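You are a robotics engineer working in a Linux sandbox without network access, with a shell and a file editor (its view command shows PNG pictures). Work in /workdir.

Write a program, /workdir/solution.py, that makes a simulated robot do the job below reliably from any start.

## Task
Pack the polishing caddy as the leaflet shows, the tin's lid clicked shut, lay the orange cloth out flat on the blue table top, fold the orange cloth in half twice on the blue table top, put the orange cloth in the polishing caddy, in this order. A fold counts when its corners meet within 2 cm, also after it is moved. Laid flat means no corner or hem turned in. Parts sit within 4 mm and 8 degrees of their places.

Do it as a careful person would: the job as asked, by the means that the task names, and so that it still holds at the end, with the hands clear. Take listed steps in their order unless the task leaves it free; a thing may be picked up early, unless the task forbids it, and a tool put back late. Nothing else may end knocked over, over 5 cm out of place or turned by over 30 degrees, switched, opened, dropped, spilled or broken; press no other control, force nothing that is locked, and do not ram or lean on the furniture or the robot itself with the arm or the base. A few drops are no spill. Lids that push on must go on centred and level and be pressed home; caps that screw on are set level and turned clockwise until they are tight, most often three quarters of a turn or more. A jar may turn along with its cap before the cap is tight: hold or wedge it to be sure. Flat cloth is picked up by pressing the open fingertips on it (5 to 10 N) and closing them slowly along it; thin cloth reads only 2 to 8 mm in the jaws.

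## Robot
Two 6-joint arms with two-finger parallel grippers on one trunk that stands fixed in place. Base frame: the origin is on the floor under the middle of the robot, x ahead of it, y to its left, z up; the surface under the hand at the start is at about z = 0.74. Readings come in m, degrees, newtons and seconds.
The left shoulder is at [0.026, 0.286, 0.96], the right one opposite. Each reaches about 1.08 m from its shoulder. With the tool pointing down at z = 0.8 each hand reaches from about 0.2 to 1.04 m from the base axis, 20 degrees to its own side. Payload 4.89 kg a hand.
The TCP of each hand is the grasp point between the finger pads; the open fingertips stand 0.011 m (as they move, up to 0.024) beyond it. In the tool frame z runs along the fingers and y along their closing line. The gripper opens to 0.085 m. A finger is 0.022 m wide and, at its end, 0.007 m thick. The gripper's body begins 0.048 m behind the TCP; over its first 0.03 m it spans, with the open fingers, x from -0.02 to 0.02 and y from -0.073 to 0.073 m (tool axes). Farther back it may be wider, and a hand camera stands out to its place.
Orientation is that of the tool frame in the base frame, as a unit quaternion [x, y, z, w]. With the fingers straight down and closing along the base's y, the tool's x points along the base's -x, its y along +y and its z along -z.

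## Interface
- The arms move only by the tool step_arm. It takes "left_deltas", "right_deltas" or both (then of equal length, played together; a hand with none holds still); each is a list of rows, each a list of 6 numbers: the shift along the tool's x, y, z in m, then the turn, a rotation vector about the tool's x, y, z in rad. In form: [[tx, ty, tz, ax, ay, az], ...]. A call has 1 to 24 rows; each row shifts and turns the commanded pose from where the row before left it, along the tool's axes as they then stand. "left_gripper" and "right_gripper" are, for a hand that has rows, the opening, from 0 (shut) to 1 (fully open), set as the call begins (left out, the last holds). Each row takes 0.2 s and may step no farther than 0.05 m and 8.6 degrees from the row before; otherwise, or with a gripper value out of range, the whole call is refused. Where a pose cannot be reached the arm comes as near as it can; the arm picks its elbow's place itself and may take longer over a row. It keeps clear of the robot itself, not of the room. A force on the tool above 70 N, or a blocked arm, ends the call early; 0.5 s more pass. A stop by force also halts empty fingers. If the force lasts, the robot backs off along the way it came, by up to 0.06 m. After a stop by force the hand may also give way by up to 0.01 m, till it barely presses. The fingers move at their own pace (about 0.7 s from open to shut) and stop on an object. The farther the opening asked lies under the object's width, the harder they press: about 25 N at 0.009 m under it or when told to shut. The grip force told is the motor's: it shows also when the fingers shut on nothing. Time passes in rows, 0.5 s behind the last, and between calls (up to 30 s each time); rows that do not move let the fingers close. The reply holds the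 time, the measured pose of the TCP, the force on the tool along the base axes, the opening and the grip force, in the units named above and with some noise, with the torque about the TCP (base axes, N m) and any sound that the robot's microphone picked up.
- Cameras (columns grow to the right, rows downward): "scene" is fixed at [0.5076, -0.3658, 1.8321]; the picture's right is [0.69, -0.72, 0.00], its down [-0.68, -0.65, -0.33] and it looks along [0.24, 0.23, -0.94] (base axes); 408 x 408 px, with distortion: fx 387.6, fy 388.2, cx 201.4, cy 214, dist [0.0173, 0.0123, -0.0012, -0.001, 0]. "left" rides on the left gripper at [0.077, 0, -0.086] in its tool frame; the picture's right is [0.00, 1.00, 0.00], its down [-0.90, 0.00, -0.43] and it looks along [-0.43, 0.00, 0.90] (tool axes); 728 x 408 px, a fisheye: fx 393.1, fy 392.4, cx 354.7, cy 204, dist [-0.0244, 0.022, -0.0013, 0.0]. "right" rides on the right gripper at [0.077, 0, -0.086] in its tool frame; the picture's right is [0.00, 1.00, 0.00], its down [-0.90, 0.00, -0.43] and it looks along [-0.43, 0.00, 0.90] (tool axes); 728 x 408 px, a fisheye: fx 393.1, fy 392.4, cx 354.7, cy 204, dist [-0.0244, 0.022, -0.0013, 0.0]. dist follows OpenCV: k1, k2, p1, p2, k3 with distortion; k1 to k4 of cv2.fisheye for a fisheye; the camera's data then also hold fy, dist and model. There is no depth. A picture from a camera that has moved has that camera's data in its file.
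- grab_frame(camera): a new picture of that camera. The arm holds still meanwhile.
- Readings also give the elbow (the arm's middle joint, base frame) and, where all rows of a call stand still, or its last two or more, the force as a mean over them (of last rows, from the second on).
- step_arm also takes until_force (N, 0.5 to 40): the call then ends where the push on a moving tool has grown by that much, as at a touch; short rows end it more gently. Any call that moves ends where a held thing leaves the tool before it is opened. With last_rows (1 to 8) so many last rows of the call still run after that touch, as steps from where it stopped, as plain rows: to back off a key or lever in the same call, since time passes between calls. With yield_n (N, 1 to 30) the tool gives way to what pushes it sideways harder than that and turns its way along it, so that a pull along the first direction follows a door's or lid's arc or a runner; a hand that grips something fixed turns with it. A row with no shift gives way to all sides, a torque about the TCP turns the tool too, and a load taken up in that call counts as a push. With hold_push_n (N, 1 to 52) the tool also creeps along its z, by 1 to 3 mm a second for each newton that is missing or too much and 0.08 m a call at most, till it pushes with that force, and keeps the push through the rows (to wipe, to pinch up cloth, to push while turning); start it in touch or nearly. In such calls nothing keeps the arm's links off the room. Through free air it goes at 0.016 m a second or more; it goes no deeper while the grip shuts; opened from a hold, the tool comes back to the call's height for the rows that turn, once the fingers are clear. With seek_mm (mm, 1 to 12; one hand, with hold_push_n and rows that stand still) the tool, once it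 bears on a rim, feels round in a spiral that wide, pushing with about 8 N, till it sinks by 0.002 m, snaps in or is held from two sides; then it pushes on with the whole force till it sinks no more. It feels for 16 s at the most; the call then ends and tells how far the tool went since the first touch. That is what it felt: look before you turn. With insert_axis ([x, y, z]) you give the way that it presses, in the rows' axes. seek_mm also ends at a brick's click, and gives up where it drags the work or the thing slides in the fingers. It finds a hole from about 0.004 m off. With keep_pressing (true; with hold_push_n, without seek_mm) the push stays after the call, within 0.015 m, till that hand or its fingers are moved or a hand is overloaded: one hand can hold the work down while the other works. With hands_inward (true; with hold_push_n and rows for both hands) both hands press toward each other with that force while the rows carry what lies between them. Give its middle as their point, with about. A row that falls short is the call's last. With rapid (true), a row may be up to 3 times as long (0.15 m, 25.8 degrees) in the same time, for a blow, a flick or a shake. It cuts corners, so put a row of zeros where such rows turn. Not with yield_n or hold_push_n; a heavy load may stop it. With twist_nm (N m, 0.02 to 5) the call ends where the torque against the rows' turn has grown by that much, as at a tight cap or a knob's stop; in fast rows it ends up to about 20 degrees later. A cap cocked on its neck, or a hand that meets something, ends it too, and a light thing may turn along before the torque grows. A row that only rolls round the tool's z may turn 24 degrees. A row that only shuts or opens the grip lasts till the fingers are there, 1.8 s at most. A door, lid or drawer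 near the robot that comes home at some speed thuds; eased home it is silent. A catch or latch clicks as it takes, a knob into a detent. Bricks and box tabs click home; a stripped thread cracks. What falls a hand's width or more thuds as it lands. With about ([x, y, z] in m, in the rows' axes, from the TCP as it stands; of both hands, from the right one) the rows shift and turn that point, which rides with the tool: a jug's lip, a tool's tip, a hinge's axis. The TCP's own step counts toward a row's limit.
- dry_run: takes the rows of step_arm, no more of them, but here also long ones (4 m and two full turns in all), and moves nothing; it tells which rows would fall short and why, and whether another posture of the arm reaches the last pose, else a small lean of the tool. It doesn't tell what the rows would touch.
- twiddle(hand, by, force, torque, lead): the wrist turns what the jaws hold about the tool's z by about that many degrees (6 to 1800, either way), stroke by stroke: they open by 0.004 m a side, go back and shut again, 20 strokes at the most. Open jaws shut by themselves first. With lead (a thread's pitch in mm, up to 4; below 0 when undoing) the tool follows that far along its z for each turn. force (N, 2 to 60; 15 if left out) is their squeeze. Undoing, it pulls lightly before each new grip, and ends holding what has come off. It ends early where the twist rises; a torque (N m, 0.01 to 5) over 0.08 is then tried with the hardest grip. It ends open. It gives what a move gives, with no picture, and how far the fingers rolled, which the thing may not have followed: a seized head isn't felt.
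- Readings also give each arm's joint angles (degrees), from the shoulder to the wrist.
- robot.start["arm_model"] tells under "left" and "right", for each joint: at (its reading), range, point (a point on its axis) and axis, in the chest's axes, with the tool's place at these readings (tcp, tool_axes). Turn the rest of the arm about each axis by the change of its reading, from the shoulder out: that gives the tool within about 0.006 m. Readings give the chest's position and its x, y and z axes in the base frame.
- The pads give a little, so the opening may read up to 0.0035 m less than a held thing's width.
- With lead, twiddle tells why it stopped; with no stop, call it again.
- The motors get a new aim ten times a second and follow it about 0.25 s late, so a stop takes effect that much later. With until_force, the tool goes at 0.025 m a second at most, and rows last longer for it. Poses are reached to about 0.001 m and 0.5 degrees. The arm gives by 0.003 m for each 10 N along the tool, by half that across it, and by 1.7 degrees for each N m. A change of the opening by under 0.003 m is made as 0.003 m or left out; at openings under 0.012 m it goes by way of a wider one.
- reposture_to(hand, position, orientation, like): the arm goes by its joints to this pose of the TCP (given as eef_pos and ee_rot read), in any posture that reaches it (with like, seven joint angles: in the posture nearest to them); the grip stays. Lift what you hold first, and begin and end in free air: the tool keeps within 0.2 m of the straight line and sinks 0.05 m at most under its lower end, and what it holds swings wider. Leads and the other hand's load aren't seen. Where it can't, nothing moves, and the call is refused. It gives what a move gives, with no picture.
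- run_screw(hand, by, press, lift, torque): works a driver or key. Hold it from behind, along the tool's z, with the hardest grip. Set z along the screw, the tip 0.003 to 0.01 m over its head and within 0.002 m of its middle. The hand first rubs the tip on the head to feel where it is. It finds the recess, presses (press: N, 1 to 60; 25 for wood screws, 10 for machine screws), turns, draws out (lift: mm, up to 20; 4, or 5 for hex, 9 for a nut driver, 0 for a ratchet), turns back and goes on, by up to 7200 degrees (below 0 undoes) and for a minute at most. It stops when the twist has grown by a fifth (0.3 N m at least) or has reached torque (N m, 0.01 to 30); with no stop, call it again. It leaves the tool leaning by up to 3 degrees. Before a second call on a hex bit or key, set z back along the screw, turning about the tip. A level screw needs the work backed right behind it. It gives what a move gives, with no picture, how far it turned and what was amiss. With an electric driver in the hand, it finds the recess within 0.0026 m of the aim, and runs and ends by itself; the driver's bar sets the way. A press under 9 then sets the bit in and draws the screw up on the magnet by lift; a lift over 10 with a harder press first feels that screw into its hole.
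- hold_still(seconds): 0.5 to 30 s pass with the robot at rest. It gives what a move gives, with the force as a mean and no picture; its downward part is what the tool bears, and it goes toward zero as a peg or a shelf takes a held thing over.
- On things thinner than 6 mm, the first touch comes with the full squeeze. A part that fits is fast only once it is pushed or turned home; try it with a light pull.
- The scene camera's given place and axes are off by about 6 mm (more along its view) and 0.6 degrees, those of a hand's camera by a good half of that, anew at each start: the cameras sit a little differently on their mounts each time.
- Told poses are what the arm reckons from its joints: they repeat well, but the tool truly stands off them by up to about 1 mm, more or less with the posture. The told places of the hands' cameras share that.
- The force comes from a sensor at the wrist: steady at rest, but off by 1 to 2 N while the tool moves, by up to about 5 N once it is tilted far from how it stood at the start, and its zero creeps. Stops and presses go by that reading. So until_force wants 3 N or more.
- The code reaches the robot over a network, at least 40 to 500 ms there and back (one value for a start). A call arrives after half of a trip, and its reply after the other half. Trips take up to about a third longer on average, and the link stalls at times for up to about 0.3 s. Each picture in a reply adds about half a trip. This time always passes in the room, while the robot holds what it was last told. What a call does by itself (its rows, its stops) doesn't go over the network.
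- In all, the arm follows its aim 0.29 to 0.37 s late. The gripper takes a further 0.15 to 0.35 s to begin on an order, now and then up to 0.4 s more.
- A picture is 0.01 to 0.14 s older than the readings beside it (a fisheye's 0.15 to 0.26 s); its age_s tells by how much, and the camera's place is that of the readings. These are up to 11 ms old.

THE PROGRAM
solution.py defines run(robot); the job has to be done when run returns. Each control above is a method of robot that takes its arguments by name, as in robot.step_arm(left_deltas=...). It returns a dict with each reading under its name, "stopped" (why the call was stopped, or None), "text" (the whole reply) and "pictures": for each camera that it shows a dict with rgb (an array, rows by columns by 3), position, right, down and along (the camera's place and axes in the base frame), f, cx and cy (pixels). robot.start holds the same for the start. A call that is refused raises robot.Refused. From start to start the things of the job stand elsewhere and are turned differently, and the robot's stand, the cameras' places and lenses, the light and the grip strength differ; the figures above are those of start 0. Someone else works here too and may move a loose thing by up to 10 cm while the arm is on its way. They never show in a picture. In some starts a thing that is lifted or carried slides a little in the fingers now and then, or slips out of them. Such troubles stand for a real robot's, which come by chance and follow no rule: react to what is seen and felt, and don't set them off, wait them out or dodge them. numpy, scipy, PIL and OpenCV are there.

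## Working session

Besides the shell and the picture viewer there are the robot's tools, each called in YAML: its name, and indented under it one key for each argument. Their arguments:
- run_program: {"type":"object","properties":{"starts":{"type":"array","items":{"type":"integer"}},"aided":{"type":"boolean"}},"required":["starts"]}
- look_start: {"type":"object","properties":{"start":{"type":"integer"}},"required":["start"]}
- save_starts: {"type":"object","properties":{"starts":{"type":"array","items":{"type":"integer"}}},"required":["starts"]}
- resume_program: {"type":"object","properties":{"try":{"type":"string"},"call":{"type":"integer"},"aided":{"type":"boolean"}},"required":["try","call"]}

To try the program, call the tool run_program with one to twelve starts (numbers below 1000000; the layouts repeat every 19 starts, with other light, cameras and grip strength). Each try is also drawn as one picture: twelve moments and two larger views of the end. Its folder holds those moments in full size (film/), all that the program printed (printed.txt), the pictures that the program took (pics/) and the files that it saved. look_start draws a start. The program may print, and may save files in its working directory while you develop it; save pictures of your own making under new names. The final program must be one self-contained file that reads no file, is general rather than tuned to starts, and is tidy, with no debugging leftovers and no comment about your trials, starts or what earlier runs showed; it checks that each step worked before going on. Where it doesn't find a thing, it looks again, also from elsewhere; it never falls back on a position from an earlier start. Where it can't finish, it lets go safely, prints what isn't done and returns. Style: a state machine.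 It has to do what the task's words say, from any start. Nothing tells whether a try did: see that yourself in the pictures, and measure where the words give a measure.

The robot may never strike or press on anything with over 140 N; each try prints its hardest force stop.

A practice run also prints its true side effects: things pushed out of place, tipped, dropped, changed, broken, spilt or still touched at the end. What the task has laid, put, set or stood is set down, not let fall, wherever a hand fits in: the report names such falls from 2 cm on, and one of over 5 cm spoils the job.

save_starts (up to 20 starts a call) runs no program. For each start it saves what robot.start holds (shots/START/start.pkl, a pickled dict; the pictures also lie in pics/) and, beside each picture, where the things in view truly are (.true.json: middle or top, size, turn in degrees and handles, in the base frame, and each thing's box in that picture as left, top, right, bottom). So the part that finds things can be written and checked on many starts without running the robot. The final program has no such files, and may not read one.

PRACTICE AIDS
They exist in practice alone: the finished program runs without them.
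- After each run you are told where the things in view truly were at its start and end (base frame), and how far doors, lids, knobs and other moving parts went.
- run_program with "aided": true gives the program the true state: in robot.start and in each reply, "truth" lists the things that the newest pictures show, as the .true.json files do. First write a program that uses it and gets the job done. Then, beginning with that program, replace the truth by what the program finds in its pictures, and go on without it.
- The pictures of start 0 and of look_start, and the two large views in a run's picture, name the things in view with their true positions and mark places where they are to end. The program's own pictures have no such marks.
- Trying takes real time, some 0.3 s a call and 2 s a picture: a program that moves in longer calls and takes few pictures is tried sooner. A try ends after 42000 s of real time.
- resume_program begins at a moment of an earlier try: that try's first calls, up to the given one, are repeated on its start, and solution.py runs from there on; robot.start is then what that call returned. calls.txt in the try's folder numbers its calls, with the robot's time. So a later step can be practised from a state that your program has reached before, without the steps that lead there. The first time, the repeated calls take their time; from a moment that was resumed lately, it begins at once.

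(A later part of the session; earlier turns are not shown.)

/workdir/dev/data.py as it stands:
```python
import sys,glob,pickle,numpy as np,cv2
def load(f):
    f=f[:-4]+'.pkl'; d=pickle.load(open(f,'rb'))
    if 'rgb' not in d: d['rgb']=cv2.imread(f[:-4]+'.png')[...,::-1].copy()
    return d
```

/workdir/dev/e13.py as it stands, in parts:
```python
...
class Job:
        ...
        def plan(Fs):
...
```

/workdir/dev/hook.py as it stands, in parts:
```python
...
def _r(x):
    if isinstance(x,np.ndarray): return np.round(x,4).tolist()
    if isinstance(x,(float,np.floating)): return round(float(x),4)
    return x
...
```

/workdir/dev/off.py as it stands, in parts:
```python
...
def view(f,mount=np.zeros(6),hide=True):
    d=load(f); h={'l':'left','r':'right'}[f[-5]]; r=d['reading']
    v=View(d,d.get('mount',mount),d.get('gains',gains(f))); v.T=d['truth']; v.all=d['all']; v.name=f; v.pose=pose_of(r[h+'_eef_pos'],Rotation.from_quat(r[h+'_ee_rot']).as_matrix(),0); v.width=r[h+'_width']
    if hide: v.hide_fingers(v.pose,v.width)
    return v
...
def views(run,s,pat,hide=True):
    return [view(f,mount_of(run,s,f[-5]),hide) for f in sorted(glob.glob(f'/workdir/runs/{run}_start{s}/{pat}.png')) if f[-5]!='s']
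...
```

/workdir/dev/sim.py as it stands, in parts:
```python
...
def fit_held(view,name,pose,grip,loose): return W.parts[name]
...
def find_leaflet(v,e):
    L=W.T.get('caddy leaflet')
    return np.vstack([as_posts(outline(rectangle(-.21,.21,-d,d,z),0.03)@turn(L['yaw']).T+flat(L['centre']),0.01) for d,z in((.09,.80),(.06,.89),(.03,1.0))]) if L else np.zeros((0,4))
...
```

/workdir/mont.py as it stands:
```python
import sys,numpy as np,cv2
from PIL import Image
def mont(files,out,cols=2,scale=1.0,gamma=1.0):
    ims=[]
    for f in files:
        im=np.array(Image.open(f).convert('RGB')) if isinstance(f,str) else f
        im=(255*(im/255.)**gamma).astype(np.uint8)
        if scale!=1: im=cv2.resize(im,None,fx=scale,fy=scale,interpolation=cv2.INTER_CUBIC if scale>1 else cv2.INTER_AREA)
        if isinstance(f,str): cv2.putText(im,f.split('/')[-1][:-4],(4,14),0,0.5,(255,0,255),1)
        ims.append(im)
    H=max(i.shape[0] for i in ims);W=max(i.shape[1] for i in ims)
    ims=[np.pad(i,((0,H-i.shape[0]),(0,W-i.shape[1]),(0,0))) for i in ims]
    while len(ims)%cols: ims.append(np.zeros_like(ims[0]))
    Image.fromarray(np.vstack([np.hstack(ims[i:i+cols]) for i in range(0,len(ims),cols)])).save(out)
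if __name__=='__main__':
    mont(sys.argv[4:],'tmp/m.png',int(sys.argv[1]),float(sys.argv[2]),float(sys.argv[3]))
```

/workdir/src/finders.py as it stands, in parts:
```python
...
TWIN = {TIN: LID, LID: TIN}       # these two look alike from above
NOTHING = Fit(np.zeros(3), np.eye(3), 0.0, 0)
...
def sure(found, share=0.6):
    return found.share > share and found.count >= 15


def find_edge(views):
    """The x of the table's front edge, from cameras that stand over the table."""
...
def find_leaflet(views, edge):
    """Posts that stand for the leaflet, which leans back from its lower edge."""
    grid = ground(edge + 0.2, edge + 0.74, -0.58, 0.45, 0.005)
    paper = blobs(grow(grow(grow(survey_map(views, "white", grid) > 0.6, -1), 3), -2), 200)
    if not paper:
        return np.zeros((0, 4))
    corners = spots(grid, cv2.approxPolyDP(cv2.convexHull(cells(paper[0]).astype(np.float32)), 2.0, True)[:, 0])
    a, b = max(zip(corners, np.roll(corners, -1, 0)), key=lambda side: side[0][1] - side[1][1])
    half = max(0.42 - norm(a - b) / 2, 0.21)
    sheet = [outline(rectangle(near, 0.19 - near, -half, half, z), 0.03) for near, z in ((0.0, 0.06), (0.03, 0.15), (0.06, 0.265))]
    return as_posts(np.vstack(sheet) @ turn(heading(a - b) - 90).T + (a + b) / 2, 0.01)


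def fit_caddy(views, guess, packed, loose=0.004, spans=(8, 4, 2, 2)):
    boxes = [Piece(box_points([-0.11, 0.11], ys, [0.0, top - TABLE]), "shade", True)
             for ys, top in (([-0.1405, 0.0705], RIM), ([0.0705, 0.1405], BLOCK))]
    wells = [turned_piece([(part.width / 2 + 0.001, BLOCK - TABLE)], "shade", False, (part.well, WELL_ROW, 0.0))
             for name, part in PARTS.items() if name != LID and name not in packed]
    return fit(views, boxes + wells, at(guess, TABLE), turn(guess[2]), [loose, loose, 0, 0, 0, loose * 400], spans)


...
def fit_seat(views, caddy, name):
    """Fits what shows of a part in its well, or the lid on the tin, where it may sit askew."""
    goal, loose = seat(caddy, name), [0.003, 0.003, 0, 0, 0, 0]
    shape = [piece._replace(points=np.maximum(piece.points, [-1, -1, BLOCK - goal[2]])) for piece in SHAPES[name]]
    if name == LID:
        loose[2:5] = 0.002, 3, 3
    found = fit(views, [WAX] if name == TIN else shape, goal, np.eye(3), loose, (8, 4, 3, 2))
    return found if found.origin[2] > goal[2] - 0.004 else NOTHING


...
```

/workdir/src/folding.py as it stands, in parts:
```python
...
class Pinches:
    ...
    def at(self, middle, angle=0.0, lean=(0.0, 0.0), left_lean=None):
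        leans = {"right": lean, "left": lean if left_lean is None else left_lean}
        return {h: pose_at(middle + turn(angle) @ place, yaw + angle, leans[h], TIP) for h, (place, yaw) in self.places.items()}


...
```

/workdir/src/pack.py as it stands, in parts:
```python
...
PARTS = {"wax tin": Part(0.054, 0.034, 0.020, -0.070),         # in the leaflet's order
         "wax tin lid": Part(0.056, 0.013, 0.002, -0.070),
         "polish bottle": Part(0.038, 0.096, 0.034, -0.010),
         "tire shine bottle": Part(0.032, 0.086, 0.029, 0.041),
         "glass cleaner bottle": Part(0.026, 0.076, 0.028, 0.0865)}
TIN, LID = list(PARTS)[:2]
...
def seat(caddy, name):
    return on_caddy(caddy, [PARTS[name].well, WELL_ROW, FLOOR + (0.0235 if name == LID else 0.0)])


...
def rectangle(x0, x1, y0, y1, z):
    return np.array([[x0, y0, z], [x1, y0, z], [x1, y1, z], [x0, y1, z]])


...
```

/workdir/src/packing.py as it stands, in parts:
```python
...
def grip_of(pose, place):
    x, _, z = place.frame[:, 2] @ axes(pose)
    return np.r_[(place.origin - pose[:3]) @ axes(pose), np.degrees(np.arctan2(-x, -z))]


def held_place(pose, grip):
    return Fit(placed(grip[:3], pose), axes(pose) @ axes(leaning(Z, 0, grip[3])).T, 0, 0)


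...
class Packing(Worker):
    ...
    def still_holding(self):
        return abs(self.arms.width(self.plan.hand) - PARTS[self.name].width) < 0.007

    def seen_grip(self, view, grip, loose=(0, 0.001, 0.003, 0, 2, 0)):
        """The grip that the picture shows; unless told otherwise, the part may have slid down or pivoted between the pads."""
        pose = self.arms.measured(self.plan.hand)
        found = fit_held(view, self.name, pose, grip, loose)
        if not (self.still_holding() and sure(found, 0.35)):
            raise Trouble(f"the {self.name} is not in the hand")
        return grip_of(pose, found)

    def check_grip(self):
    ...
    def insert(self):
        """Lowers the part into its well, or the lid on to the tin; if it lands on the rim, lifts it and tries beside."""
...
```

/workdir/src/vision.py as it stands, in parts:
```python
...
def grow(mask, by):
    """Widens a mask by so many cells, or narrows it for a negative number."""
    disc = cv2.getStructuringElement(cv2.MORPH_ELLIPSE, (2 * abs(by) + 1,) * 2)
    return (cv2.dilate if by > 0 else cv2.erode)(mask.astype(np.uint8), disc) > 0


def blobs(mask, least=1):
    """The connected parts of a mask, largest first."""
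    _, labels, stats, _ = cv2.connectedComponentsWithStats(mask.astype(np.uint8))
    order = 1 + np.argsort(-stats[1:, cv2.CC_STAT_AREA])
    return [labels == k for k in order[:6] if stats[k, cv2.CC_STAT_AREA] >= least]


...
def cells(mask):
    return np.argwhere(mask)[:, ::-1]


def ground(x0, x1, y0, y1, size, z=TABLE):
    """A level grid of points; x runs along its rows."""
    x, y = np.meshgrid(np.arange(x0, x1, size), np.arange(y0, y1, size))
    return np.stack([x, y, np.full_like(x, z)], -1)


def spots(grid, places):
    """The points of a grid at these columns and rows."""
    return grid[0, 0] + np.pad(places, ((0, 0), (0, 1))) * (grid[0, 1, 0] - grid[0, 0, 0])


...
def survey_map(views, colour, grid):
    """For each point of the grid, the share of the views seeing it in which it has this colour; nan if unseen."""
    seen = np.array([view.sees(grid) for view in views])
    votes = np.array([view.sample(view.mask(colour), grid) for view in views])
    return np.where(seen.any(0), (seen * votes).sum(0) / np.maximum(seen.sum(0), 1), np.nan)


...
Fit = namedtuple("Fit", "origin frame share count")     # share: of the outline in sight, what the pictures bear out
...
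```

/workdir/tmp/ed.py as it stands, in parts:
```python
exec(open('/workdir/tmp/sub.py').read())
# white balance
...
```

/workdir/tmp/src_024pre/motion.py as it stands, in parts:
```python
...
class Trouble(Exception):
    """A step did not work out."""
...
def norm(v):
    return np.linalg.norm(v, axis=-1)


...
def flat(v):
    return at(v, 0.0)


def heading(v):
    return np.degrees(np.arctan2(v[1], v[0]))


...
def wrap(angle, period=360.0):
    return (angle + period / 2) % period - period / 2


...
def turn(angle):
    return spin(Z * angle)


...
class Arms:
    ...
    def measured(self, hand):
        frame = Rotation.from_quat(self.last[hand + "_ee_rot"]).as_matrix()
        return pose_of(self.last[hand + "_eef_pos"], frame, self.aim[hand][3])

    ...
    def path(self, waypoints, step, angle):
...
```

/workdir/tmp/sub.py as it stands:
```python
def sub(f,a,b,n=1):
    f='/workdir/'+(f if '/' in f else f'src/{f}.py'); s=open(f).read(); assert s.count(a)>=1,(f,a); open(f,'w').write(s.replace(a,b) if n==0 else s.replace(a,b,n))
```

```bash
cd /workdir && grep -n -B14 -A22 -m1 "no way" runs/028_start56/log.txt | sed 's/{[^}]*}//' | cut -c1-200; grep -n "plan \|^    tire\|^    glass" runs/028_start56/log.txt | cut -c1-170
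```

```text
236-   . sink 1.6
237-#147 t222.5 let_go 1  r [0.7038, -0.3012, 0.8038] F[-0.6, 0.3, -0.9] w0.0504
238-#148 t224.4 let_go 5  r [0.7036, -0.301, 0.9062] F[-0.2, 0.1, -1.3] w0.0504
239-   caddy [0.6687, -0.3994, -25.0776] err [-1.3, 0.6] -0.0776
240-    polish bottle [0.705, -0.301, 0.792] tilt 0 err [-1.0, 0.0, 1.6] off seat [-0.5, -0.8, 0.0]
241-   -> check_seat cpu 1.6
242-== check_seat polish bottle call 148
243-#150 pic p37_check_seat_r
244-   . update_caddy True [0.6692, -0.3992, -24.8816]
245-   . update_part polish bottle True [0.7049, -0.3011, 0.744] 1.0 0.68 True
246-   caddy [0.6692, -0.3992, -24.8816] err [-0.8, 0.8] 0.1184
247-    polish bottle [0.705, -0.301, 0.792] tilt 0 err [-0.1, -0.1, 0.0] off seat [-0.5, -0.8, 0.0]
248-   -> fetch cpu 0.1
249-== fetch  call 150
250:!! TROUBLE Trouble('no way to take the tire shine bottle')
251-   caddy [0.6692, -0.3992, -24.8816] err [-0.8, 0.8] 0.1184
252-    tire shine bottle [0.928, 0.167, 0.783] tilt 0 err [-0.8, -0.1, 0.0] off seat 
253-   plan 4.5116 right [0.713, 0.2114, 0.7987, 15.0, 9.6593, 2.5882] [0.7031, -0.3, 0.8027, 0.0, 10.0, 0.0] insert
254-== recover  call 150
255-#152 t228.5 let_everything_go 1  l [0.4198, 0.5804, 0.9997] F[0.3, 0.1, 0.0] w0.0851
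256-#153 t230.0 let_everything_go 1  r [0.7036, -0.301, 0.9061] F[-0.3, 0.2, -1.3] w0.0756
257-#154 t231.0 let_everything_go 1  l [0.4198, 0.5804, 0.9997] F[0.3, 0.1, -0.1] w0.0851
258-#155 t232.1 let_everything_go 1  r [0.7036, -0.3011, 0.9297] F[-0.1, -0.1, -1.1] w0.0756
259-   caddy [0.6692, -0.3992, -24.8816] err [-0.8, 0.8] 0.1184
260-    tire shine bottle [0.928, 0.167, 0.783] tilt 0 err [-0.8, -0.1, 0.0] off seat 
261-   seen [[537, -219], [800, 32], [788, 125], [486, 81]] area 0.0608 edge 0.4098 shape None
262-   err [[1.3, 2.0], [5.8, 9.5], [-3.2, -1.5], [-0.7, -1.0]]
263-   CLOTH own [[487, 82, 741], [536, -221, 747], [606, 72, 742], [791, 126, 741]] open 0.64 top 0.763 gap 430
264-   -> survey cpu 0.0
265-== survey  call 155
266-#156 t234.9 hop 9  l [0.4785, 0.1804, 1.0192] F[0.4, 1.0, -0.5] w0.0851 r [0.4798, -0.4386, 1.0202] F[-0.3, 0.6, 0.0] w0.0851
267-#158 pic p38_survey_l
268-#160 pic p39_survey_r
269-#161 t240.8 hop 10  l [0.559, 0.1103, 1.0387] F[-0.1, 0.4, -0.2] w0.0851 r [0.5597, -0.5094, 1.0394] F[-0.2, -0.1, 0.2] w0.0851
270-#163 pic p40_survey_l
271-#165 pic p41_survey_r
272-#166 t246.6 hop 10  l [0.6587, 0.1804, 1.0696] F[0.0, 0.0, -0.3] w0.0851 r [0.6598, -0.439, 1.0696] F[-0.2, -0.6, 0.2] w0.0851
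27:    tire shine bottle [0.928, 0.167, 0.783] tilt 0 err [-1.3, -0.1, 0.0] off seat 
28:    glass cleaner bottle [0.861, 0.141, 0.778] tilt 0 err [-0.4, 0.2, 0.0] off seat 
47:   plan 1.4722 left [0.7003, 0.3929, 0.7805, 15.0, 0.0, 0.0] [0.5898, 0.18, 0.7805, 0.0, -0.0, -0.0] set_down
75:   plan 3.3905 right [0.5893, 0.1802, 0.7805, 15.0, 0.0, 0.0] [0.6496, -0.2753, 0.7845, 45.0, -0.0, -0.0] insert
113:    tire shine bottle [0.928, 0.167, 0.783] tilt 0 err [-0.8, -0.1, 0.0] off seat 
114:    glass cleaner bottle [0.861, 0.141, 0.778] tilt 0 err [-0.2, 0.0, 0.0] off seat 
115:   plan 3.3905 right [0.5893, 0.1802, 0.7805, 15.0, 0.0, 0.0] [0.6496, -0.2753, 0.7845, 45.0, -0.0, -0.0] insert
134:   plan 3.8851 right [0.6333, 0.2101, 0.7805, 30.0, 0.0, 0.0] [0.6496, -0.2752, 0.7845, 45.0, -0.0, -0.0] insert
171:   plan 4.3532 right [0.6372, 0.2981, 0.7637, 15.0, 9.6593, 2.5882] [0.648, -0.2773, 0.7912, 60.0, 5.0, 8.6603] insert
225:   plan 4.5116 right [0.713, 0.2114, 0.7987, 15.0, 9.6593, 2.5882] [0.7031, -0.3, 0.8027, 0.0, 10.0, 0.0] insert
252:    tire shine bottle [0.928, 0.167, 0.783] tilt 0 err [-0.8, -0.1, 0.0] off seat 
253:   plan 4.5116 right [0.713, 0.2114, 0.7987, 15.0, 9.6593, 2.5882] [0.7031, -0.3, 0.8027, 0.0, 10.0, 0.0] insert
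260:    tire shine bottle [0.928, 0.167, 0.783] tilt 0 err [-0.8, -0.1, 0.0] off seat 
288:    tire shine bottle [0.928, 0.167, 0.783] tilt 0 err [-0.6, -0.2, 0.0] off seat 
289:    glass cleaner bottle [0.861, 0.141, 0.778] tilt 0 err [-0.0, 0.3, 0.0] off seat 
290:   plan 4.5116 right [0.713, 0.2114, 0.7987, 15.0, 9.6593, 2.5882] [0.7031, -0.3, 0.8027, 0.0, 10.0, 0.0] insert
308:    tire shine bottle [0.928, 0.167, 0.783] tilt 0 err [-1.0, -0.2, -0.0] off seat 
309:   plan 3.1717 left [0.9264, 0.1666, 0.7943, 15.0, 9.6593, 2.5882] [0.7688, -0.09, 0.7943, 0.0, 10.0, 0.0] set_down
322:    tire shine bottle [0.77, -0.09, 0.783] tilt 0 err [0.1, 0.0, 0.0] off seat 
338:    tire shine bottle [0.77, -0.089, 0.783] tilt 0 err [-0.2, -0.2, 0.0] off seat 
339:   plan 5.2487 right [0.7701, -0.09, 0.7927, 0.0, 0.0, 0.0] [0.7507, -0.3209, 0.7967, 0.0, -0.0, -0.0] insert
353:    tire shine bottle [0.75, -0.32, 0.787] tilt 0 err [0.4, 0.2, -0.2] off seat [-1.7, 1.7, 0.0]
360:    tire shine bottle [0.75, -0.32, 0.787] tilt 0 err [0.1, -0.2, 0.0] off seat [-1.7, 1.7, 0.0]
375:    glass cleaner bottle [0.862, 0.14, 0.778] tilt 1 err [-0.4, 0.9, -0.0] off seat 
376:   plan 9.3724 right [0.8591, 0.1402, 0.7945, 30.0, 17.3205, 10.0] [0.7935, -0.3409, 0.7985, 135.0, -14.1421, 14.1421] insert
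391:    glass cleaner bottle [0.792, -0.34, 0.782] tilt 0 err [0.5, -0.4, 0.8] off seat [-1.0, 0.9, 0.0]
398:    glass cleaner bottle [0.792, -0.34, 0.782] tilt 0 err [-0.5, 0.3, 0.0] off seat [-1.0, 0.9, 0.0]
402:    glass cleaner bottle [0.792, -0.34, 0.782] tilt 0 err [-0.5, 0.3, 0.0] off seat 
403:   plan 9.3724 right [0.8591, 0.1402, 0.7945, 30.0, 17.3205, 10.0] [0.7935, -0.3409, 0.7985, 135.0, -14.1421, 14.1421] insert
655:    tire shine bottle [0.748, -0.322, 0.787] tilt 0 err [0.1, -0.5, 0.0] off seat [-1.1, 1.2, 0.0]
656:    glass cleaner bottle [0.789, -0.343, 0.782] tilt 0 err [0.1, 0.7, 0.0] off seat [-1.0, 0.1, 0.0]
```

```bash
cd /workdir && grep -H "TROUBLE" runs/028_start*/log.txt | cut -c1-140 | uniq -c; sed -n 76,92p runs/028_start56/log.txt | sed 's/{[^}]*}//' | cut -c1-200; cat > tmp/l1.py <<'E'
exec(open('/workdir/dev/off.py').read())
import re
for s in map(int,sys.argv[2:]):
    vs=views(sys.argv[1],s,'p*_survey_?')
    edge=vs[0].all['blue table top_top']['top'][0]-0.4 if 'blue table top_top' in vs[0].all else None
    for k in range(0,len(vs),10):
        P=find_leaflet(vs[k:k+10],edge); L=vs[k+9].all.get('caddy leaflet')
        print(s,os.path.basename(vs[k].name)[:3],len(P) and (P[:,:2].mean(0),P[:,:2].min(0),P[:,:2].max(0)),L and (L['centre'],L['yaw']))
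E
python3 tmp/l1.py 028 56 43
```

```text
      1 runs/028_start42/log.txt:!! TROUBLE Trouble('the tire shine bottle is not in its place')
     10 runs/028_start42/log.txt:!! TROUBLE Trouble('no way to take the tire shine bottle')
      3 runs/028_start43/log.txt:!! TROUBLE Trouble('the tire shine bottle is not in the hand')
      1 runs/028_start46/log.txt:!! TROUBLE Trouble('the wax tin lid is not in the hand')
      2 runs/028_start46/log.txt:!! TROUBLE Trouble('the wax tin lid is not in its place')
      1 runs/028_start46/log.txt:!! TROUBLE Trouble('the lid did not click')
      7 runs/028_start46/log.txt:!! TROUBLE Trouble('the wax tin lid is not in its place')
      1 runs/028_start49/log.txt:!! TROUBLE Trouble('the fingers did not get the cloth')
      1 runs/028_start51/log.txt:!! TROUBLE Trouble('an arm could not reach a pose')
      1 runs/028_start52/log.txt:!! TROUBLE Trouble('an arm could not reach a pose')
      1 runs/028_start55/log.txt:!! TROUBLE Trouble('the lid did not click')
      1 runs/028_start55/log.txt:!! TROUBLE Trouble('an arm could not reach a pose')
      1 runs/028_start56/log.txt:!! TROUBLE Trouble('the wax tin is not in the hand')
      1 runs/028_start56/log.txt:!! TROUBLE Trouble('no way to take the tire shine bottle')
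== recover  call 53
#55 t79.3 let_everything_go 1  l [0.4197, 0.581, 0.9999] F[0.2, 0.0, -0.2] w0.0851
#56 t80.8 let_everything_go 1  r [0.5906, 0.1801, 0.7811] F[-0.4, -0.6, 0.2] w0.0672
#57 t81.8 let_everything_go 1  l [0.4197, 0.581, 0.9999] F[0.2, -0.1, -0.5] w0.0851
#58 t83.9 let_everything_go 6  r [0.5905, 0.18, 0.9311] F[-0.3, 0.1, 0.0] w0.0672
   caddy [0.6695, -0.4003, -24.5028] err [-0.5, -0.3] 0.4972
    wax tin [0.634, 0.21, 0.757] tilt 0 err [-44.2, -30.5, 0.0] off seat 
   seen [[537, -219], [800, 30], [786, 126], [486, 78]] area 0.0613 edge 0.4098 shape None
   err [[1.3, 2.0], [5.8, 8.0], [-4.7, 0.0], [-0.7, -4.0]]
   CLOTH own [[487, 82, 741], [536, -221, 747], [606, 72, 742], [791, 126, 741]] open 0.64 top 0.763 gap 430
   -> survey cpu 0.0
== survey  call 58
#59 t87.9 hop 11  l [0.5398, 0.3001, 1.0197] F[0.3, 0.5, 0.1] w0.0851 r [0.5413, -0.3194, 1.0208] F[-0.6, -0.8, 0.1] w0.0851
#61 pic p15_survey_l
#63 pic p16_survey_r
#64 t93.9 hop 10  l [0.6195, 0.2305, 1.04] F[0.0, -0.1, -0.2] w0.0851 r [0.6207, -0.3893, 1.0408] F[-0.3, -0.1, 0.2] w0.0851
#66 pic p17_survey_l
56 p00 (array([ 1.11, -0.12]), array([ 0.89, -0.47]), array([1.33, 0.23])) ([1.02, -0.155, 0.873], -85.0)
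56 p15 (array([ 1.1 , -0.12]), array([ 0.89, -0.46]), array([1.31, 0.23])) ([1.02, -0.155, 0.873], -85.0)
56 p38 (array([ 1.02, -0.16]), array([ 0.91, -0.38]), array([1.14, 0.07])) ([1.02, -0.155, 0.873], -85.0)
43 p00 (array([ 0.86, -0.34]), array([ 0.73, -0.61]), array([ 0.98, -0.06])) ([0.857, -0.388, 0.873], -82.0)
43 p28 (array([ 0.86, -0.38]), array([ 0.72, -0.7 ]), array([ 1.  , -0.06])) ([0.857, -0.388, 0.873], -82.0)
43 p40 (array([ 0.86, -0.36]), array([ 0.73, -0.63]), array([ 0.99, -0.1 ])) ([0.857, -0.388, 0.873], -82.0)
43 p52 (array([ 0.85, -0.35]), array([ 0.73, -0.62]), array([ 0.98, -0.07])) ([0.857, -0.388, 0.873], -82.0)
```

```bash
cd /workdir && cat > tmp/l2.py <<'E'
exec(open('/workdir/dev/off.py').read())
ims=[]
for run,s in [('028',s) for s in (42,43,44,45,46,49,50,51,52,53,55,56)]:
    vs=views(run,s,'p0?_survey_?'); edge=find_edge(vs); L=vs[-1].all['caddy leaflet']
    grid = ground(edge + 0.2, edge + 0.74, -0.58, 0.45, 0.005)
    m=survey_map(vs,'white',grid); im=np.dstack([np.nan_to_num(m)*255]*3).astype(np.uint8); im[np.isnan(m)]=(90,0,0)
    im=cv2.resize(im,None,fx=2,fy=2,interpolation=cv2.INTER_NEAREST)
    px=lambda p:((p[...,:2]-grid[0,0,:2])/0.0025).astype(np.int32)
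    P=find_leaflet(vs,edge)
    for q in px(P): cv2.circle(im,tuple(q.tolist()),1,(0,0,255),-1)
    cv2.polylines(im,[px(rectangle(-.21,.21,-.0965,.0965,0)@turn(L['yaw']).T+flat(L['centre']))],True,(0,255,0),1)
    cv2.putText(im,str(s),(3,15),0,0.5,(0,255,255)); ims.append(im[:410,:214])
cv2.imwrite('/workdir/tmp/v.png',np.vstack([np.hstack(ims[:6]),np.hstack(ims[6:])]))
E
python3 tmp/l2.py
```

```text
Traceback (most recent call last):
  File "/workdir/tmp/l2.py", line 4, in <module>
    vs=views(run,s,'p0?_survey_?'); edge=find_edge(vs); L=vs[-1].all['caddy leaflet']
                                                          ~~~~~~~~~~^^^^^^^^^^^^^^^^^
KeyError: 'caddy leaflet'
```

View /workdir/tmp/v.png

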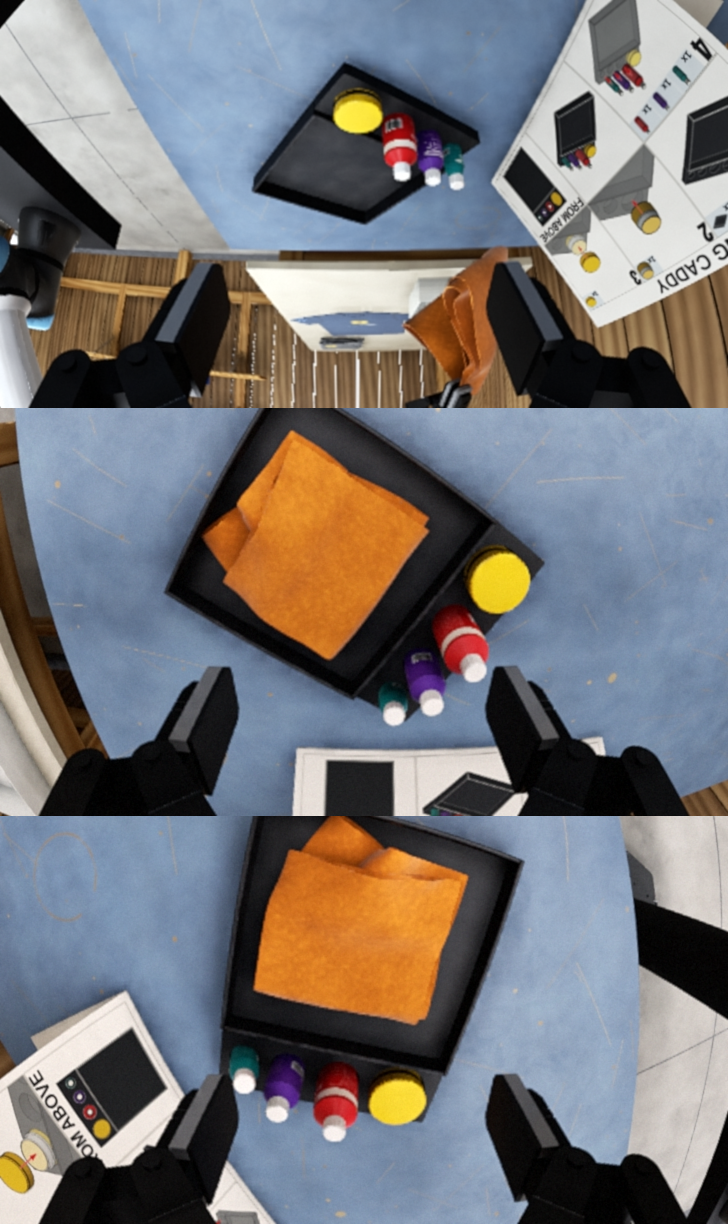

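```bash
cd /workdir && sed -i "s/L=vs\[-1\].all\['caddy leaflet'\]/L=vs[-1].all.get('caddy leaflet')/; s/^    cv2.polylines/    if L: cv2.polylines/" tmp/l2.py && python3 tmp/l2.py
```

```text
(no output)
```

View /workdir/tmp/v.png

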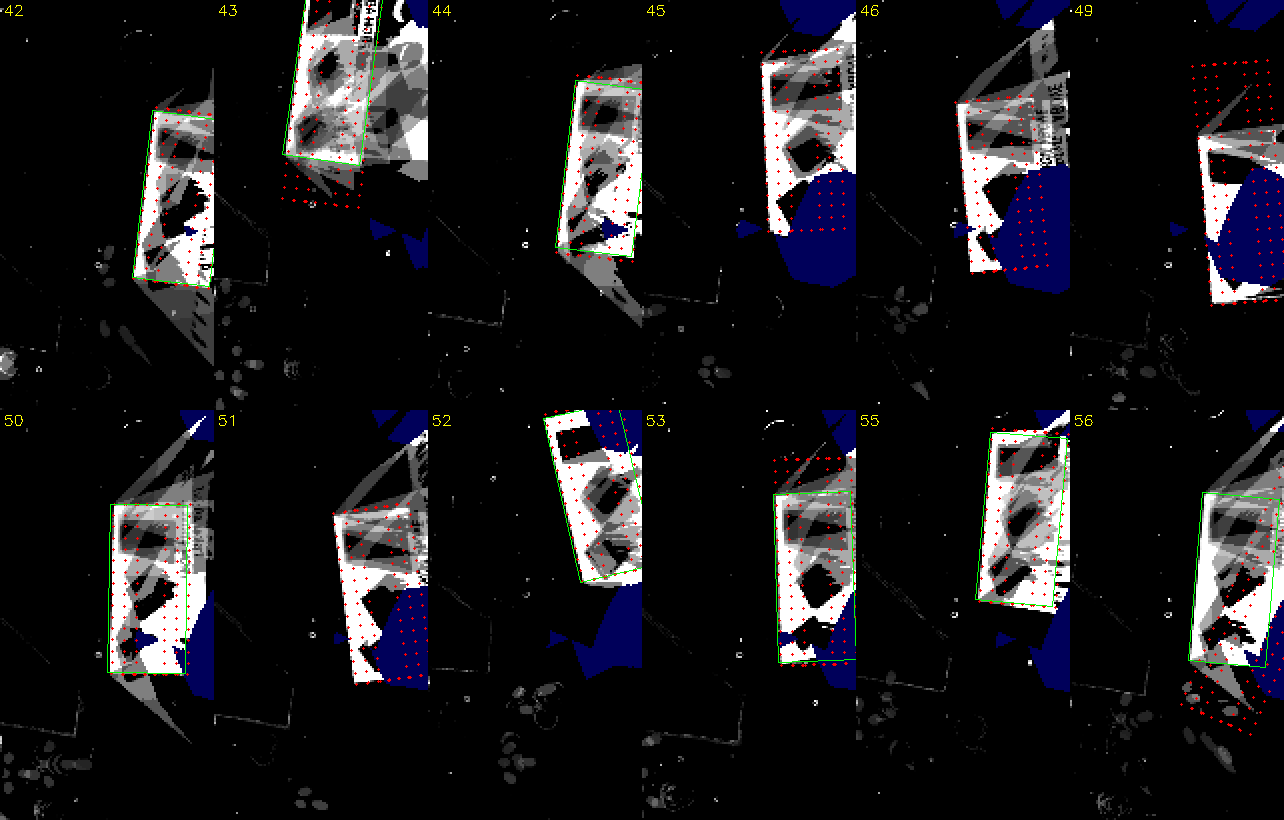

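```bash
cd /workdir && cat > tmp/l3.py <<'E'
exec(open('/workdir/dev/off.py').read())
import re
sys.path.insert(0,'/workdir'); from tools_tab import truth
out=[]
for d in sorted(glob.glob('/workdir/runs/02[2-8]_start*')):
    run,s=re.search(r'(\d+)_start(\d+)',d).groups(); s=int(s)
    fs=sorted(glob.glob(d+'/p*_survey_[lr].png'))
    for k in range(0,min(len(fs),40)-9,10):
        vs=[view(f) for f in fs[k:k+10]]; A=vs[-1].all
        if 'blue table top_top' not in A: continue
        edge=A['blue table top_top']['top'][0]-0.4
        grid = ground(edge + 0.2, edge + 0.74, -0.58, 0.45, 0.005)
        out.append((run,s,k,edge,survey_map(vs,'white',grid).astype(np.float16),A.get('caddy leaflet')))
pickle.dump(out,open('/workdir/tmp/leaf.pkl','wb')); print(len(out))
E
time python3 tmp/l3.py
cat > tmp/l4.py <<'E'
exec(open('/workdir/dev/off.py').read())
D=pickle.load(open('/workdir/tmp/leaf.pkl','rb')); TL={s%19:L for _,s,_,_,_,L in D if L}
def old(m):
    p=blobs(grow(grow(grow(m>0.6,-1),3),-2),200); return p[0] if p else None
def new(m):
    p=blobs(grow(grow(grow(m>0.6,2),-4),2),120); return np.any(p,0) if p else None
def new2(m):
    p=blobs(grow(grow(m>0.6,1),-1),150); return np.any(p,0) if p else None
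for fn in(old,new,new2):
    res=[]
    for run,s,k,edge,m,L in D:
        L=TL.get(s%19); grid = ground(edge + 0.2, edge + 0.74, -0.58, 0.45, 0.005); p=fn(m.astype(float))
        if p is None: res.append((run,s,k,'none')); continue
        corners = spots(grid, cv2.approxPolyDP(cv2.convexHull(cells(p).astype(np.float32)), 2.0, True)[:, 0])
        a, b = max(zip(corners, np.roll(corners, -1, 0)), key=lambda side: side[0][1] - side[1][1])
        if L:
            e=((a+b)/2-flat(L['centre']))@turn(L['yaw']); ang=wrap(heading(a-b)-L['yaw'],180)
            if abs(e[1]+0.0965)>0.012 or abs(ang)>3 or abs(norm(a-b)-.42)>0.06: res.append((run,s,k,int(e[0]*1000),int(e[1]*1000+96),int(ang),int(norm(a-b)*1000)))
        elif abs(norm(a-b)-.42)>0.06: res.append((run,s,k,int(norm(a-b)*1000)))
    print(fn.__name__,len(res),res)
E
python3 tmp/l4.py
```

```text
71
old 19 [('022', 21, 0, 43, 11, 1, 350), ('022', 23, 0, -21, 92, 8, 191), ('022', 24, 0, -48, 7, -1, 316), ('022', 25, 0, -19, 6, 0, 352), ('022', 27, 0, 20, 2, 3, 385), ('022', 28, 20, -24, 99, 23, 114), ('022', 30, 0, 74, 10, -1, 246), ('022', 30, 10, 74, 10, -1, 256), ('028', 42, 0, 56, 7, 0, 302), ('028', 42, 20, -25, 80, 7, 185), ('028', 43, 0, -48, 7, -1, 316), ('028', 43, 10, -53, 8, -1, 307), ('028', 43, 20, -23, 6, 0, 338), ('028', 43, 30, -43, 4, 0, 317), ('028', 46, 30, 105, 7, 0, 195), ('028', 49, 0, 82, 3, 1, 240), ('028', 49, 10, 87, 6, 0, 230), ('028', 53, 0, 36, 1, 1, 340), ('028', 56, 10, 0, 88, 17, 172)]
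new 49 [('022', 19, 0, -54, 6, -1, 295), ('022', 19, 10, -44, 3, 0, 295), ('022', 19, 30, -34, -1, 2, 275), ('022', 21, 0, 41, 6, 0, 335), ('022', 22, 0, 10, 5, 0, 205), ('022', 22, 10, -10, 1, 0, 225), ('022', 23, 0, -21, 6, -3, 165), ('022', 23, 10, -49, 7, 1, 313), ('022', 23, 20, 43, 3, 0, 276), ('022', 23, 30, -11, 3, 0, 226), ('022', 24, 0, 11, 3, 0, 186), ('022', 25, 0, 38, 7, 0, 307), ('022', 26, 0, 290), ('022', 27, 0, -39, 0, 3, 275), ('022', 28, 0, -23, 3, 0, 207), ('022', 28, 10, -11, 5, 0, 222), ('022', 28, 20, -6, 3, 1, 211), ('022', 29, 0, 315), ('023', 31, 0, 52, 5, 2, 315), ('023', 34, 0, 41, -5, 0, 320), ('023', 36, 0, 38, 8, 1, 337), ('023', 37, 0, -50, 2, 0, 296), ('023', 38, 0, -34, 3, 0, 275), ('023', 38, 10, -49, 6, 1, 285), ('023', 38, 20, -37, 3, 0, 270), ('023', 38, 30, -44, 3, 0, 305), ('023', 40, 0, 51, 4, 0, 305), ('023', 40, 10, 48, 9, 1, 320), ('023', 41, 0, -45, 1, 0, 285), ('023', 47, 0, -49, 7, 1, 297), ('028', 42, 0, 104, 6, 4, 208), ('028', 42, 10, 43, 1, 0, 287), ('028', 42, 20, 43, 1, 0, 287), ('028', 42, 30, 30, 0, 0, 322), ('028', 43, 0, 0, 3, 0, 222), ('028', 43, 10, -8, 4, 0, 226), ('028', 43, 20, -3, 3, 0, 226), ('028', 43, 30, -43, 4, 0, 317), ('028', 44, 0, 47, -1, -1, 296), ('028', 46, 0, -47, 6, 1, 300), ('028', 46, 10, -49, 3, 0, 306), ('028', 46, 20, -49, 3, 0, 306), ('028', 50, 0, 50, 2, 0, 310), ('028', 51, 0, -53, 7, -1, 318), ('028', 51, 10, 58, 3, 0, 286), ('028', 53, 0, 43, 1, 0, 315), ('028', 55, 20, -7, 2, 0, 265), ('028', 56, 0, -42, 9, 0, 311), ('028', 56, 10, -45, 2, 0, 306)]
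new2 4 [('022', 25, 0, -21, 6, 0, 357), ('023', 34, 0, 46, -5, 0, 310), ('028', 49, 0, -65, 0, 0, 256), ('028', 53, 0, 26, 1, 0, 350)]
real	0m38.526s
user	0m24.432s
sys	0m2.008s
```

```bash
cd /workdir && cp -r src tmp/src_028 && python3 - <<'E'
exec(open('/workdir/tmp/sub.py').read())
sub('finders','''    paper = blobs(grow(grow(grow(survey_map(views, "white", grid) > 0.6, -1), 3), -2), 200)''','''    paper = blobs(grow(grow(survey_map(views, "white", grid) > 0.6, 1), -1), 150)''')
sub('finders','cv2.convexHull(cells(paper[0]).astype(np.float32))','cv2.convexHull(cells(np.any(paper, 0)).astype(np.float32))')
E
cat > tmp/s4.py <<'E'
exec(open('/workdir/dev/off.py').read())
import re
rows=[]
for s in (42,43,44,45,46,49,50,51,52,53,55,56):
    fs=[f for f in sorted(glob.glob(f'/workdir/runs/028_start{s}/p*_check_*_r.png'))]
    out=[]
    for f in fs[:4]+fs[-2:]:
        v=view(f); A=v.all; K=A['polishing caddy']; c=np.array([*K['centre'][:2],K['yaw']])
        found=fit_caddy([v],c,[TIN]); 
        if sure(found): c=at(found.origin,heading(found.frame[:,0]))
        on=norm(np.array(A[LID]['centre'])-seat(c,LID)-Z*0.0065)<0.008
        a,b=fit_seat([v],c,TIN),fit_seat([v],c,LID)
        out.append(f"{os.path.basename(f)[1:3]}{'LID' if on else 'bare'} {a.share:.2f}/{a.count} {b.share:.2f}/{b.count}")
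    print(s,' | '.join(out))
E
python3 tmp/s4.py; grep -n -B12 -A30 -m1 "lid is not in the hand" runs/028_start46/log.txt | sed 's/{[^}]*}//' | cut -c1-170 | grep -v "hop\|pic"
```

```text
42 13bare 0.85/63 0.00/0 | 20LID 0.26/19 0.94/93 | 21LID 0.15/11 0.89/88 | 28LID 0.28/17 0.68/59 | 34LID 0.35/26 0.77/76 | 35LID 0.27/20 0.89/88
43 16bare 0.96/71 0.00/0 | 20LID 0.00/0 0.93/92 | 21LID 0.00/0 0.86/85 | 25LID 0.36/23 0.75/58 | 82LID 0.30/22 0.96/95 | 83LID 0.36/27 0.96/95
44 16bare 0.81/60 0.00/0 | 20LID 0.00/0 0.98/97 | 21LID 0.00/0 0.84/83 | 25LID 0.37/23 0.78/62 | 35LID 0.60/21 0.47/21 | 43LID 0.38/28 0.80/79
45 13bare 0.95/70 0.00/0 | 20LID 0.27/20 0.94/93 | 21LID 0.00/0 0.88/87 | 25LID 0.23/13 0.71/55 | 48LID 0.00/0 0.00/0 | 56LID 0.31/23 0.89/88
46 10bare 0.75/42 0.62/42 | 10bare 0.92/68 0.00/0 | 10bare 0.61/45 0.00/0 | 11bare 0.00/0 0.00/0 | 90bare 0.89/66 0.00/0 | 91bare 0.74/55 0.00/0
49 16bare 0.91/67 0.00/0 | 23LID 0.26/19 0.95/94 | 24LID 0.18/13 0.89/88 | 31LID 0.24/15 0.71/63 | 42LID 0.28/21 0.43/33 | 61LID 0.31/23 0.89/88
50 17bare 0.84/62 0.00/0 | 21LID 0.00/0 0.90/89 | 22LID 0.00/0 0.81/80 | 26LID 0.00/0 0.98/57 | 45LID 0.00/0 0.00/0 | 53LID 0.46/27 0.76/62
51 13bare 0.84/62 0.00/0 | 17LID 0.00/0 0.99/98 | 18LID 0.00/0 0.94/93 | 22LID 0.23/17 1.00/87 | 36LID 0.00/0 0.00/0 | 54LID 0.34/25 0.84/83
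52 16bare 0.93/69 0.00/0 | 20LID 0.00/0 0.97/96 | 21LID 0.22/16 0.89/88 | 25LID 0.55/18 1.00/35 | 39LID 0.00/0 0.00/0 | 57LID 0.31/23 0.89/88
53 16bare 0.84/62 0.00/0 | 23LID 0.00/0 0.96/95 | 24LID 0.00/0 0.90/89 | 28LID 0.26/19 1.00/99 | 56LID 0.32/24 0.92/91 | 57LID 0.35/26 0.87/86
55 13bare 0.92/68 0.00/0 | 18bare 0.00/0 0.68/23 | 32LID 0.22/16 0.97/96 | 33LID 0.00/0 0.88/87 | 45LID 0.20/12 0.33/24 | 63LID 0.43/32 0.83/80
56 28bare 0.76/56 0.00/0 | 32LID 0.00/0 0.99/98 | 33LID 0.00/0 0.94/93 | 37LID 0.31/20 0.96/71 | 58LID 0.00/0 0.41/14 | 67LID 0.35/26 0.83/82
68-    wax tin [0.726, -0.159, 0.761] tilt 0 err [-0.8, 1.2, 0.0] off seat [1.8, -1.3, 0.0]
69-   -> fetch cpu 0.1
70-== fetch  call 44
75-   . update_part wax tin lid True [0.6011, 0.4213, 0.74] 1.0 1.0 False
76-#50 t66.6 fetch 6  r [0.5946, 0.4171, 0.7796] F[0.7, 0.3, 0.7] w0.0827
77-#51 t67.9 fetch 1  r [0.5945, 0.4172, 0.7643] F[-0.1, 0.2, 1.1] w0.0827
78-#52 t69.4 fetch 1  r [0.5946, 0.4174, 0.7648] F[0.5, 0.3, 1.2] w0.0436
80:!! TROUBLE Trouble('the wax tin lid is not in the hand')
81-   caddy [0.796, -0.2632, 0.6725] err [0.0, -1.2] -0.3275
82-    wax tin lid [0.605, 0.333, 0.746] tilt 0 err [-3.9, 88.3, 0.5] off seat 
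83-   plan 7.9717 right [0.5948, 0.4172, 0.7649, 30.0, 25.9808, 15.0] [0.7229, -0.1656, 0.7924, 75.0, 7.7646, 28.9778] insert
84-== recover  call 54
85-#56 t72.6 let_everything_go 1  l [0.421, 0.5805, 0.9999] F[0.2, -0.1, -0.1] w0.0851
86-#57 t73.9 let_everything_go 1  r [0.5946, 0.4174, 0.7648] F[0.0, 0.2, 1.3] w0.0689
87-#58 t74.8 let_everything_go 1  l [0.421, 0.5805, 0.9999] F[0.1, -0.3, -0.3] w0.0851
88-#59 t76.9 let_everything_go 7  r [0.5944, 0.4177, 0.9289] F[0.7, 0.0, 0.6] w0.0689
89-   caddy [0.796, -0.2632, 0.6725] err [0.0, -1.2] -0.3275
90-    wax tin lid [0.605, 0.333, 0.746] tilt 0 err [-3.9, 88.3, 0.5] off seat 
91-   seen [[638, -168], [902, 71], [888, 176], [588, 131]] area 0.0616 edge 0.5101 shape None
92-   err [[1.6, 3.0], [7.6, -1.5], [-2.9, -0.5], [2.1, -1.5]]
93-   CLOTH own [[586, 132, 741], [636, -171, 747], [706, 122, 742], [891, 176, 741]] open 0.64 top 0.763 gap 430
94-   -> survey cpu 0.0
95-== survey  call 59
```

```bash
cd /workdir && python3 - <<'E'
exec(open('/workdir/tmp/sub.py').read())
sub('finders','''    return found if found.origin[2] > goal[2] - 0.004 else NOTHING''','''    open_tin = name == LID and found.count < max(45, fit_seat(views, caddy, TIN).count)
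    return NOTHING if open_tin or found.origin[2] < goal[2] - 0.004 else found''')
sub('packing','''    def seen_grip(self, view, grip, loose=(0, 0.001, 0.003, 0, 2, 0)):
        """The grip that the picture shows; unless told otherwise, the part may have slid down or pivoted between the pads."""
        pose = self.arms.measured(self.plan.hand)
        found = fit_held(view, self.name, pose, grip, loose)
        if not (self.still_holding() and sure(found, 0.35)):
            raise Trouble(f"the {self.name} is not in the hand")
        return grip_of(pose, found)
''','''    def seen_grip(self, view, grip, loose=None):
        """The grip that the picture shows; unless told otherwise, the part may have slid down, and a flat one pivoted."""
        if not self.still_holding():
            raise Trouble(f"the {self.name} is not in the hand")
        pose, pivots = self.arms.measured(self.plan.hand), self.name in TWIN
        found = fit_held(view, self.name, pose, grip, loose or (0, 0.001 * pivots, 0.003, 0, 2 * pivots, 0))
        return grip_of(pose, found) if sure(found, 0.35) else grip
''')
E
cat > tmp/h3.py <<'E'
exec(open('/workdir/dev/off.py').read())
for _f in('scene','packing'): exec(compile(open(f'/workdir/src/{_f}.py').read(),f'/workdir/src/{_f}.py','exec'))
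import re
run=sys.argv[1]
for s in sys.argv[2:]:
    out=[]; grip=None
    for f in sorted(glob.glob(f'/workdir/runs/{run}_start{s}/p*_[lr].png'),key=lambda f:int(re.search(r'/p(\d+)',f)[1])):
        st=re.search(r'p\d+_(\w+)_[lr]',f)[1]
        if st not in('fetch','insert','set_down'): continue
        v=view(f); name=next((n for n in list(PARTS)[2:] if abs(PARTS[n].width-v.width)<0.003 and n in v.all and norm(v.all[n]['centre']-v.pose[:3])<0.06),None)
        if not name: continue
        T=v.all[name]; true=np.array(T['centre'])-Z*PARTS[name].height/2
        if T.get('tilt',0)>5: continue
        F=lambda g,l:(lambda r:(grip_of(v.pose,r) if sure(r,0.35) else g,r.share))(fit_held(v,name,v.pose,g,l)); L=(0,0,0.003,0,0,0)
        if st=='fetch':
            g0=grip_of(v.pose,Fit(true,np.eye(3),0,0)); seen,_=F(g0*[1,0,1,1],(0.002,0.001,0,0,0,0)); grip=np.where([0,1,0,0],seen,g0)
            g,sh=F(grip,L); err=(g-grip)*[1,0,1,1]; out.append(f'\n   {name[:5]} lean{g0[3]:.0f} first{(seen-g0)[:2]*1000} bias{norm(err[:3])*1000:.0f} {sh:.2f}:'); start=g0
        elif grip is not None:
            g,sh=F(grip+err,L); grip=g-err; e=(held_place(v.pose,grip).origin-true)*1000
            out.append(f'slid{(held_place(v.pose,start).origin-true)[2]*1000:.0f} e{e[2]:.0f}/{sh:.2f}')
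    print(s,*out)
E
(python3 tmp/h3.py 028 42 43 44 45 46 49 > tmp/o1.txt & python3 tmp/h3.py 028 50 51 52 53 55 56 > tmp/o2.txt; wait); cat tmp/o1.txt tmp/o2.txt | cut -c1-220
```

```text
42 
   polis lean0 first[-0.27  0.5 ] bias2 0.77: slid0 e-2/0.74 
   polis lean-0 first[0.3  1.63] bias0 0.77: slid-1 e-4/0.75 
   tire  lean10 first[0.12 1.62] bias0 0.83: slid-0 e-2/0.75 slid0 e-2/0.75
43 
   polis lean0 first[-0.31  0.35] bias1 0.86: slid-1 e0/0.87 
   tire  lean20 first[ 0.   -0.81] bias1 0.36: 
   tire  lean20 first[0.   0.27] bias0 0.32: 
   tire  lean20 first[ 0.   -0.28] bias0 0.34: 
   tire  lean20 first[-0.07 -0.18] bias0 0.37: slid0 e1/0.79 slid-1 e0/0.81 slid0 e1/0.77 slid-0 e0/0.75 
   glass lean10 first[-0.42  0.06] bias1 0.80: slid-0 e0/0.90
44 
   polis lean0 first[-0.23  0.69] bias0 0.96: slid1 e-2/0.79 
   tire  lean20 first[0.22 0.99] bias0 0.60: slid1 e1/0.30 slid0 e1/0.58 slid1 e1/0.56 
   glass lean-0 first[0.24 1.03] bias0 0.86: slid2 e0/0.70
45 
   polis lean-0 first[-1.23  0.05] bias1 0.79: slid0 e0/0.69 
   tire  lean-0 first[-0.22  0.01] bias0 0.97: slid-0 e-0/1.00 slid0 e0/0.80 slid0 e-0/0.85 slid-0 e-0/0.97 slid0 e-0/0.83 slid-0 e-0/0.94 slid-0 e-0/0.89 slid-0 e0/0.88 slid0 e0/0.91 
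   tire  lean0 first[-0.79  0.82] bias1 0.97: slid1 e-0/0.72 
   glass lean-0 first[-0.42  0.31] bias1 0.83: slid-0 e-0/0.86 
   glass lean0 first[ 0.05 -0.13] bias0 0.88: slid-1 e-0/0.98 slid-1 e0/0.72
46
49 
   polis lean-0 first[-1.29  0.34] bias2 0.73: slid0 e0/0.70 
   polis lean0 first[-0.69  0.92] bias1 0.93: slid0 e0/0.72 
   tire  lean0 first[-0.98  0.72] bias1 0.91: slid-0 e0/0.84 
   tire  lean10 first[-0.23  0.47] bias0 0.90: slid1 e0/0.92 
   glass lean-0 first[-0.45  1.13] bias1 0.88: slid3 e0/0.70
50 
   polis lean20 first[-0.18  0.77] bias0 0.68: slid0 e-0/0.69 
   tire  lean-10 first[ 0.21 -0.52] bias0 0.93: slid-0 e0/0.97 
   glass lean20 first[-0.15  0.78] bias1 0.72: slid0 e1/0.86 slid0 e0/0.78 slid-0 e-0/0.74 slid0 e1/0.67 slid-1 e-0/0.79 slid-0 e0/0.79 slid-1 e-0/0.76 slid-1 e-0/0.81 
   glass lean0 first[-0.27  0.78] bias0 0.91: slid0 e0/0.94
51 
   polis lean0 first[-0.88 -0.53] bias1 0.94: slid2 e-0/0.89 
   tire  lean10 first[0.01 0.47] bias0 0.88: slid4 e0/0.65 slid4 e-0/0.60 slid5 e1/0.62 slid5 e1/0.56 
   glass lean-0 first[-1.4   0.13] bias2 0.85: slid0 e-0/0.86 
   glass lean0 first[0.04 0.25] bias0 0.87: slid1 e0/0.80
52 
   polis lean20 first[-1.86 -1.57] bias3 0.46: slid-0 e-0/0.46 
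   tire  lean0 first[-0.69 -0.45] bias1 0.96: slid0 e-0/0.86 
   tire  lean-0 first[-1.47 -1.37] bias2 0.83: slid0 e-0/0.87 slid-0 e0/0.93 slid-0 e-0/0.97 
   glass lean-0 first[-0.88 -0.61] bias2 0.77: slid-1 e-0/0.80 slid-0 e-0/0.84
53 
   polis lean0 first[-1.68 -0.46] bias2 0.51: slid0 e-0/0.68 
   tire  lean0 first[-1.14  0.49] bias2 1.00: slid-0 e0/0.75 
   glass lean-20 first[0.17 0.49] bias1 0.97: slid-0 e1/0.86 slid-0 e0/1.00 slid-0 e0/1.00 slid-0 e0/1.00 slid0 e1/1.00 slid0 e1/1.00 slid-0 e1/1.00 slid0 e0/1.00 slid-0 e0/0.93 
   glass lean-0 first[-0.99  0.33] bias2 0.85: slid0 e0/0.97 slid0 e0/0.97
55 
   polis lean0 first[-1.68  0.51] bias2 0.73: slid-1 e-0/0.68 
   tire  lean0 first[-1.51 -0.34] bias2 0.86: slid0 e0/0.78 
   glass lean10 first[-0.96  0.77] bias1 1.00: slid-0 e-0/0.89
56 
   polis lean10 first[0.04 0.34] bias0 0.84: slid0 e-0/0.72 
   tire  lean10 first[0.77 0.14] bias2 0.65: slid0 e2/0.67 
   tire  lean-0 first[ 0.01 -0.08] bias0 0.93: slid-0 e-1/0.91 
   glass lean20 first[-0.2   1.09] bias1 0.82: slid0 e-1/0.64
```

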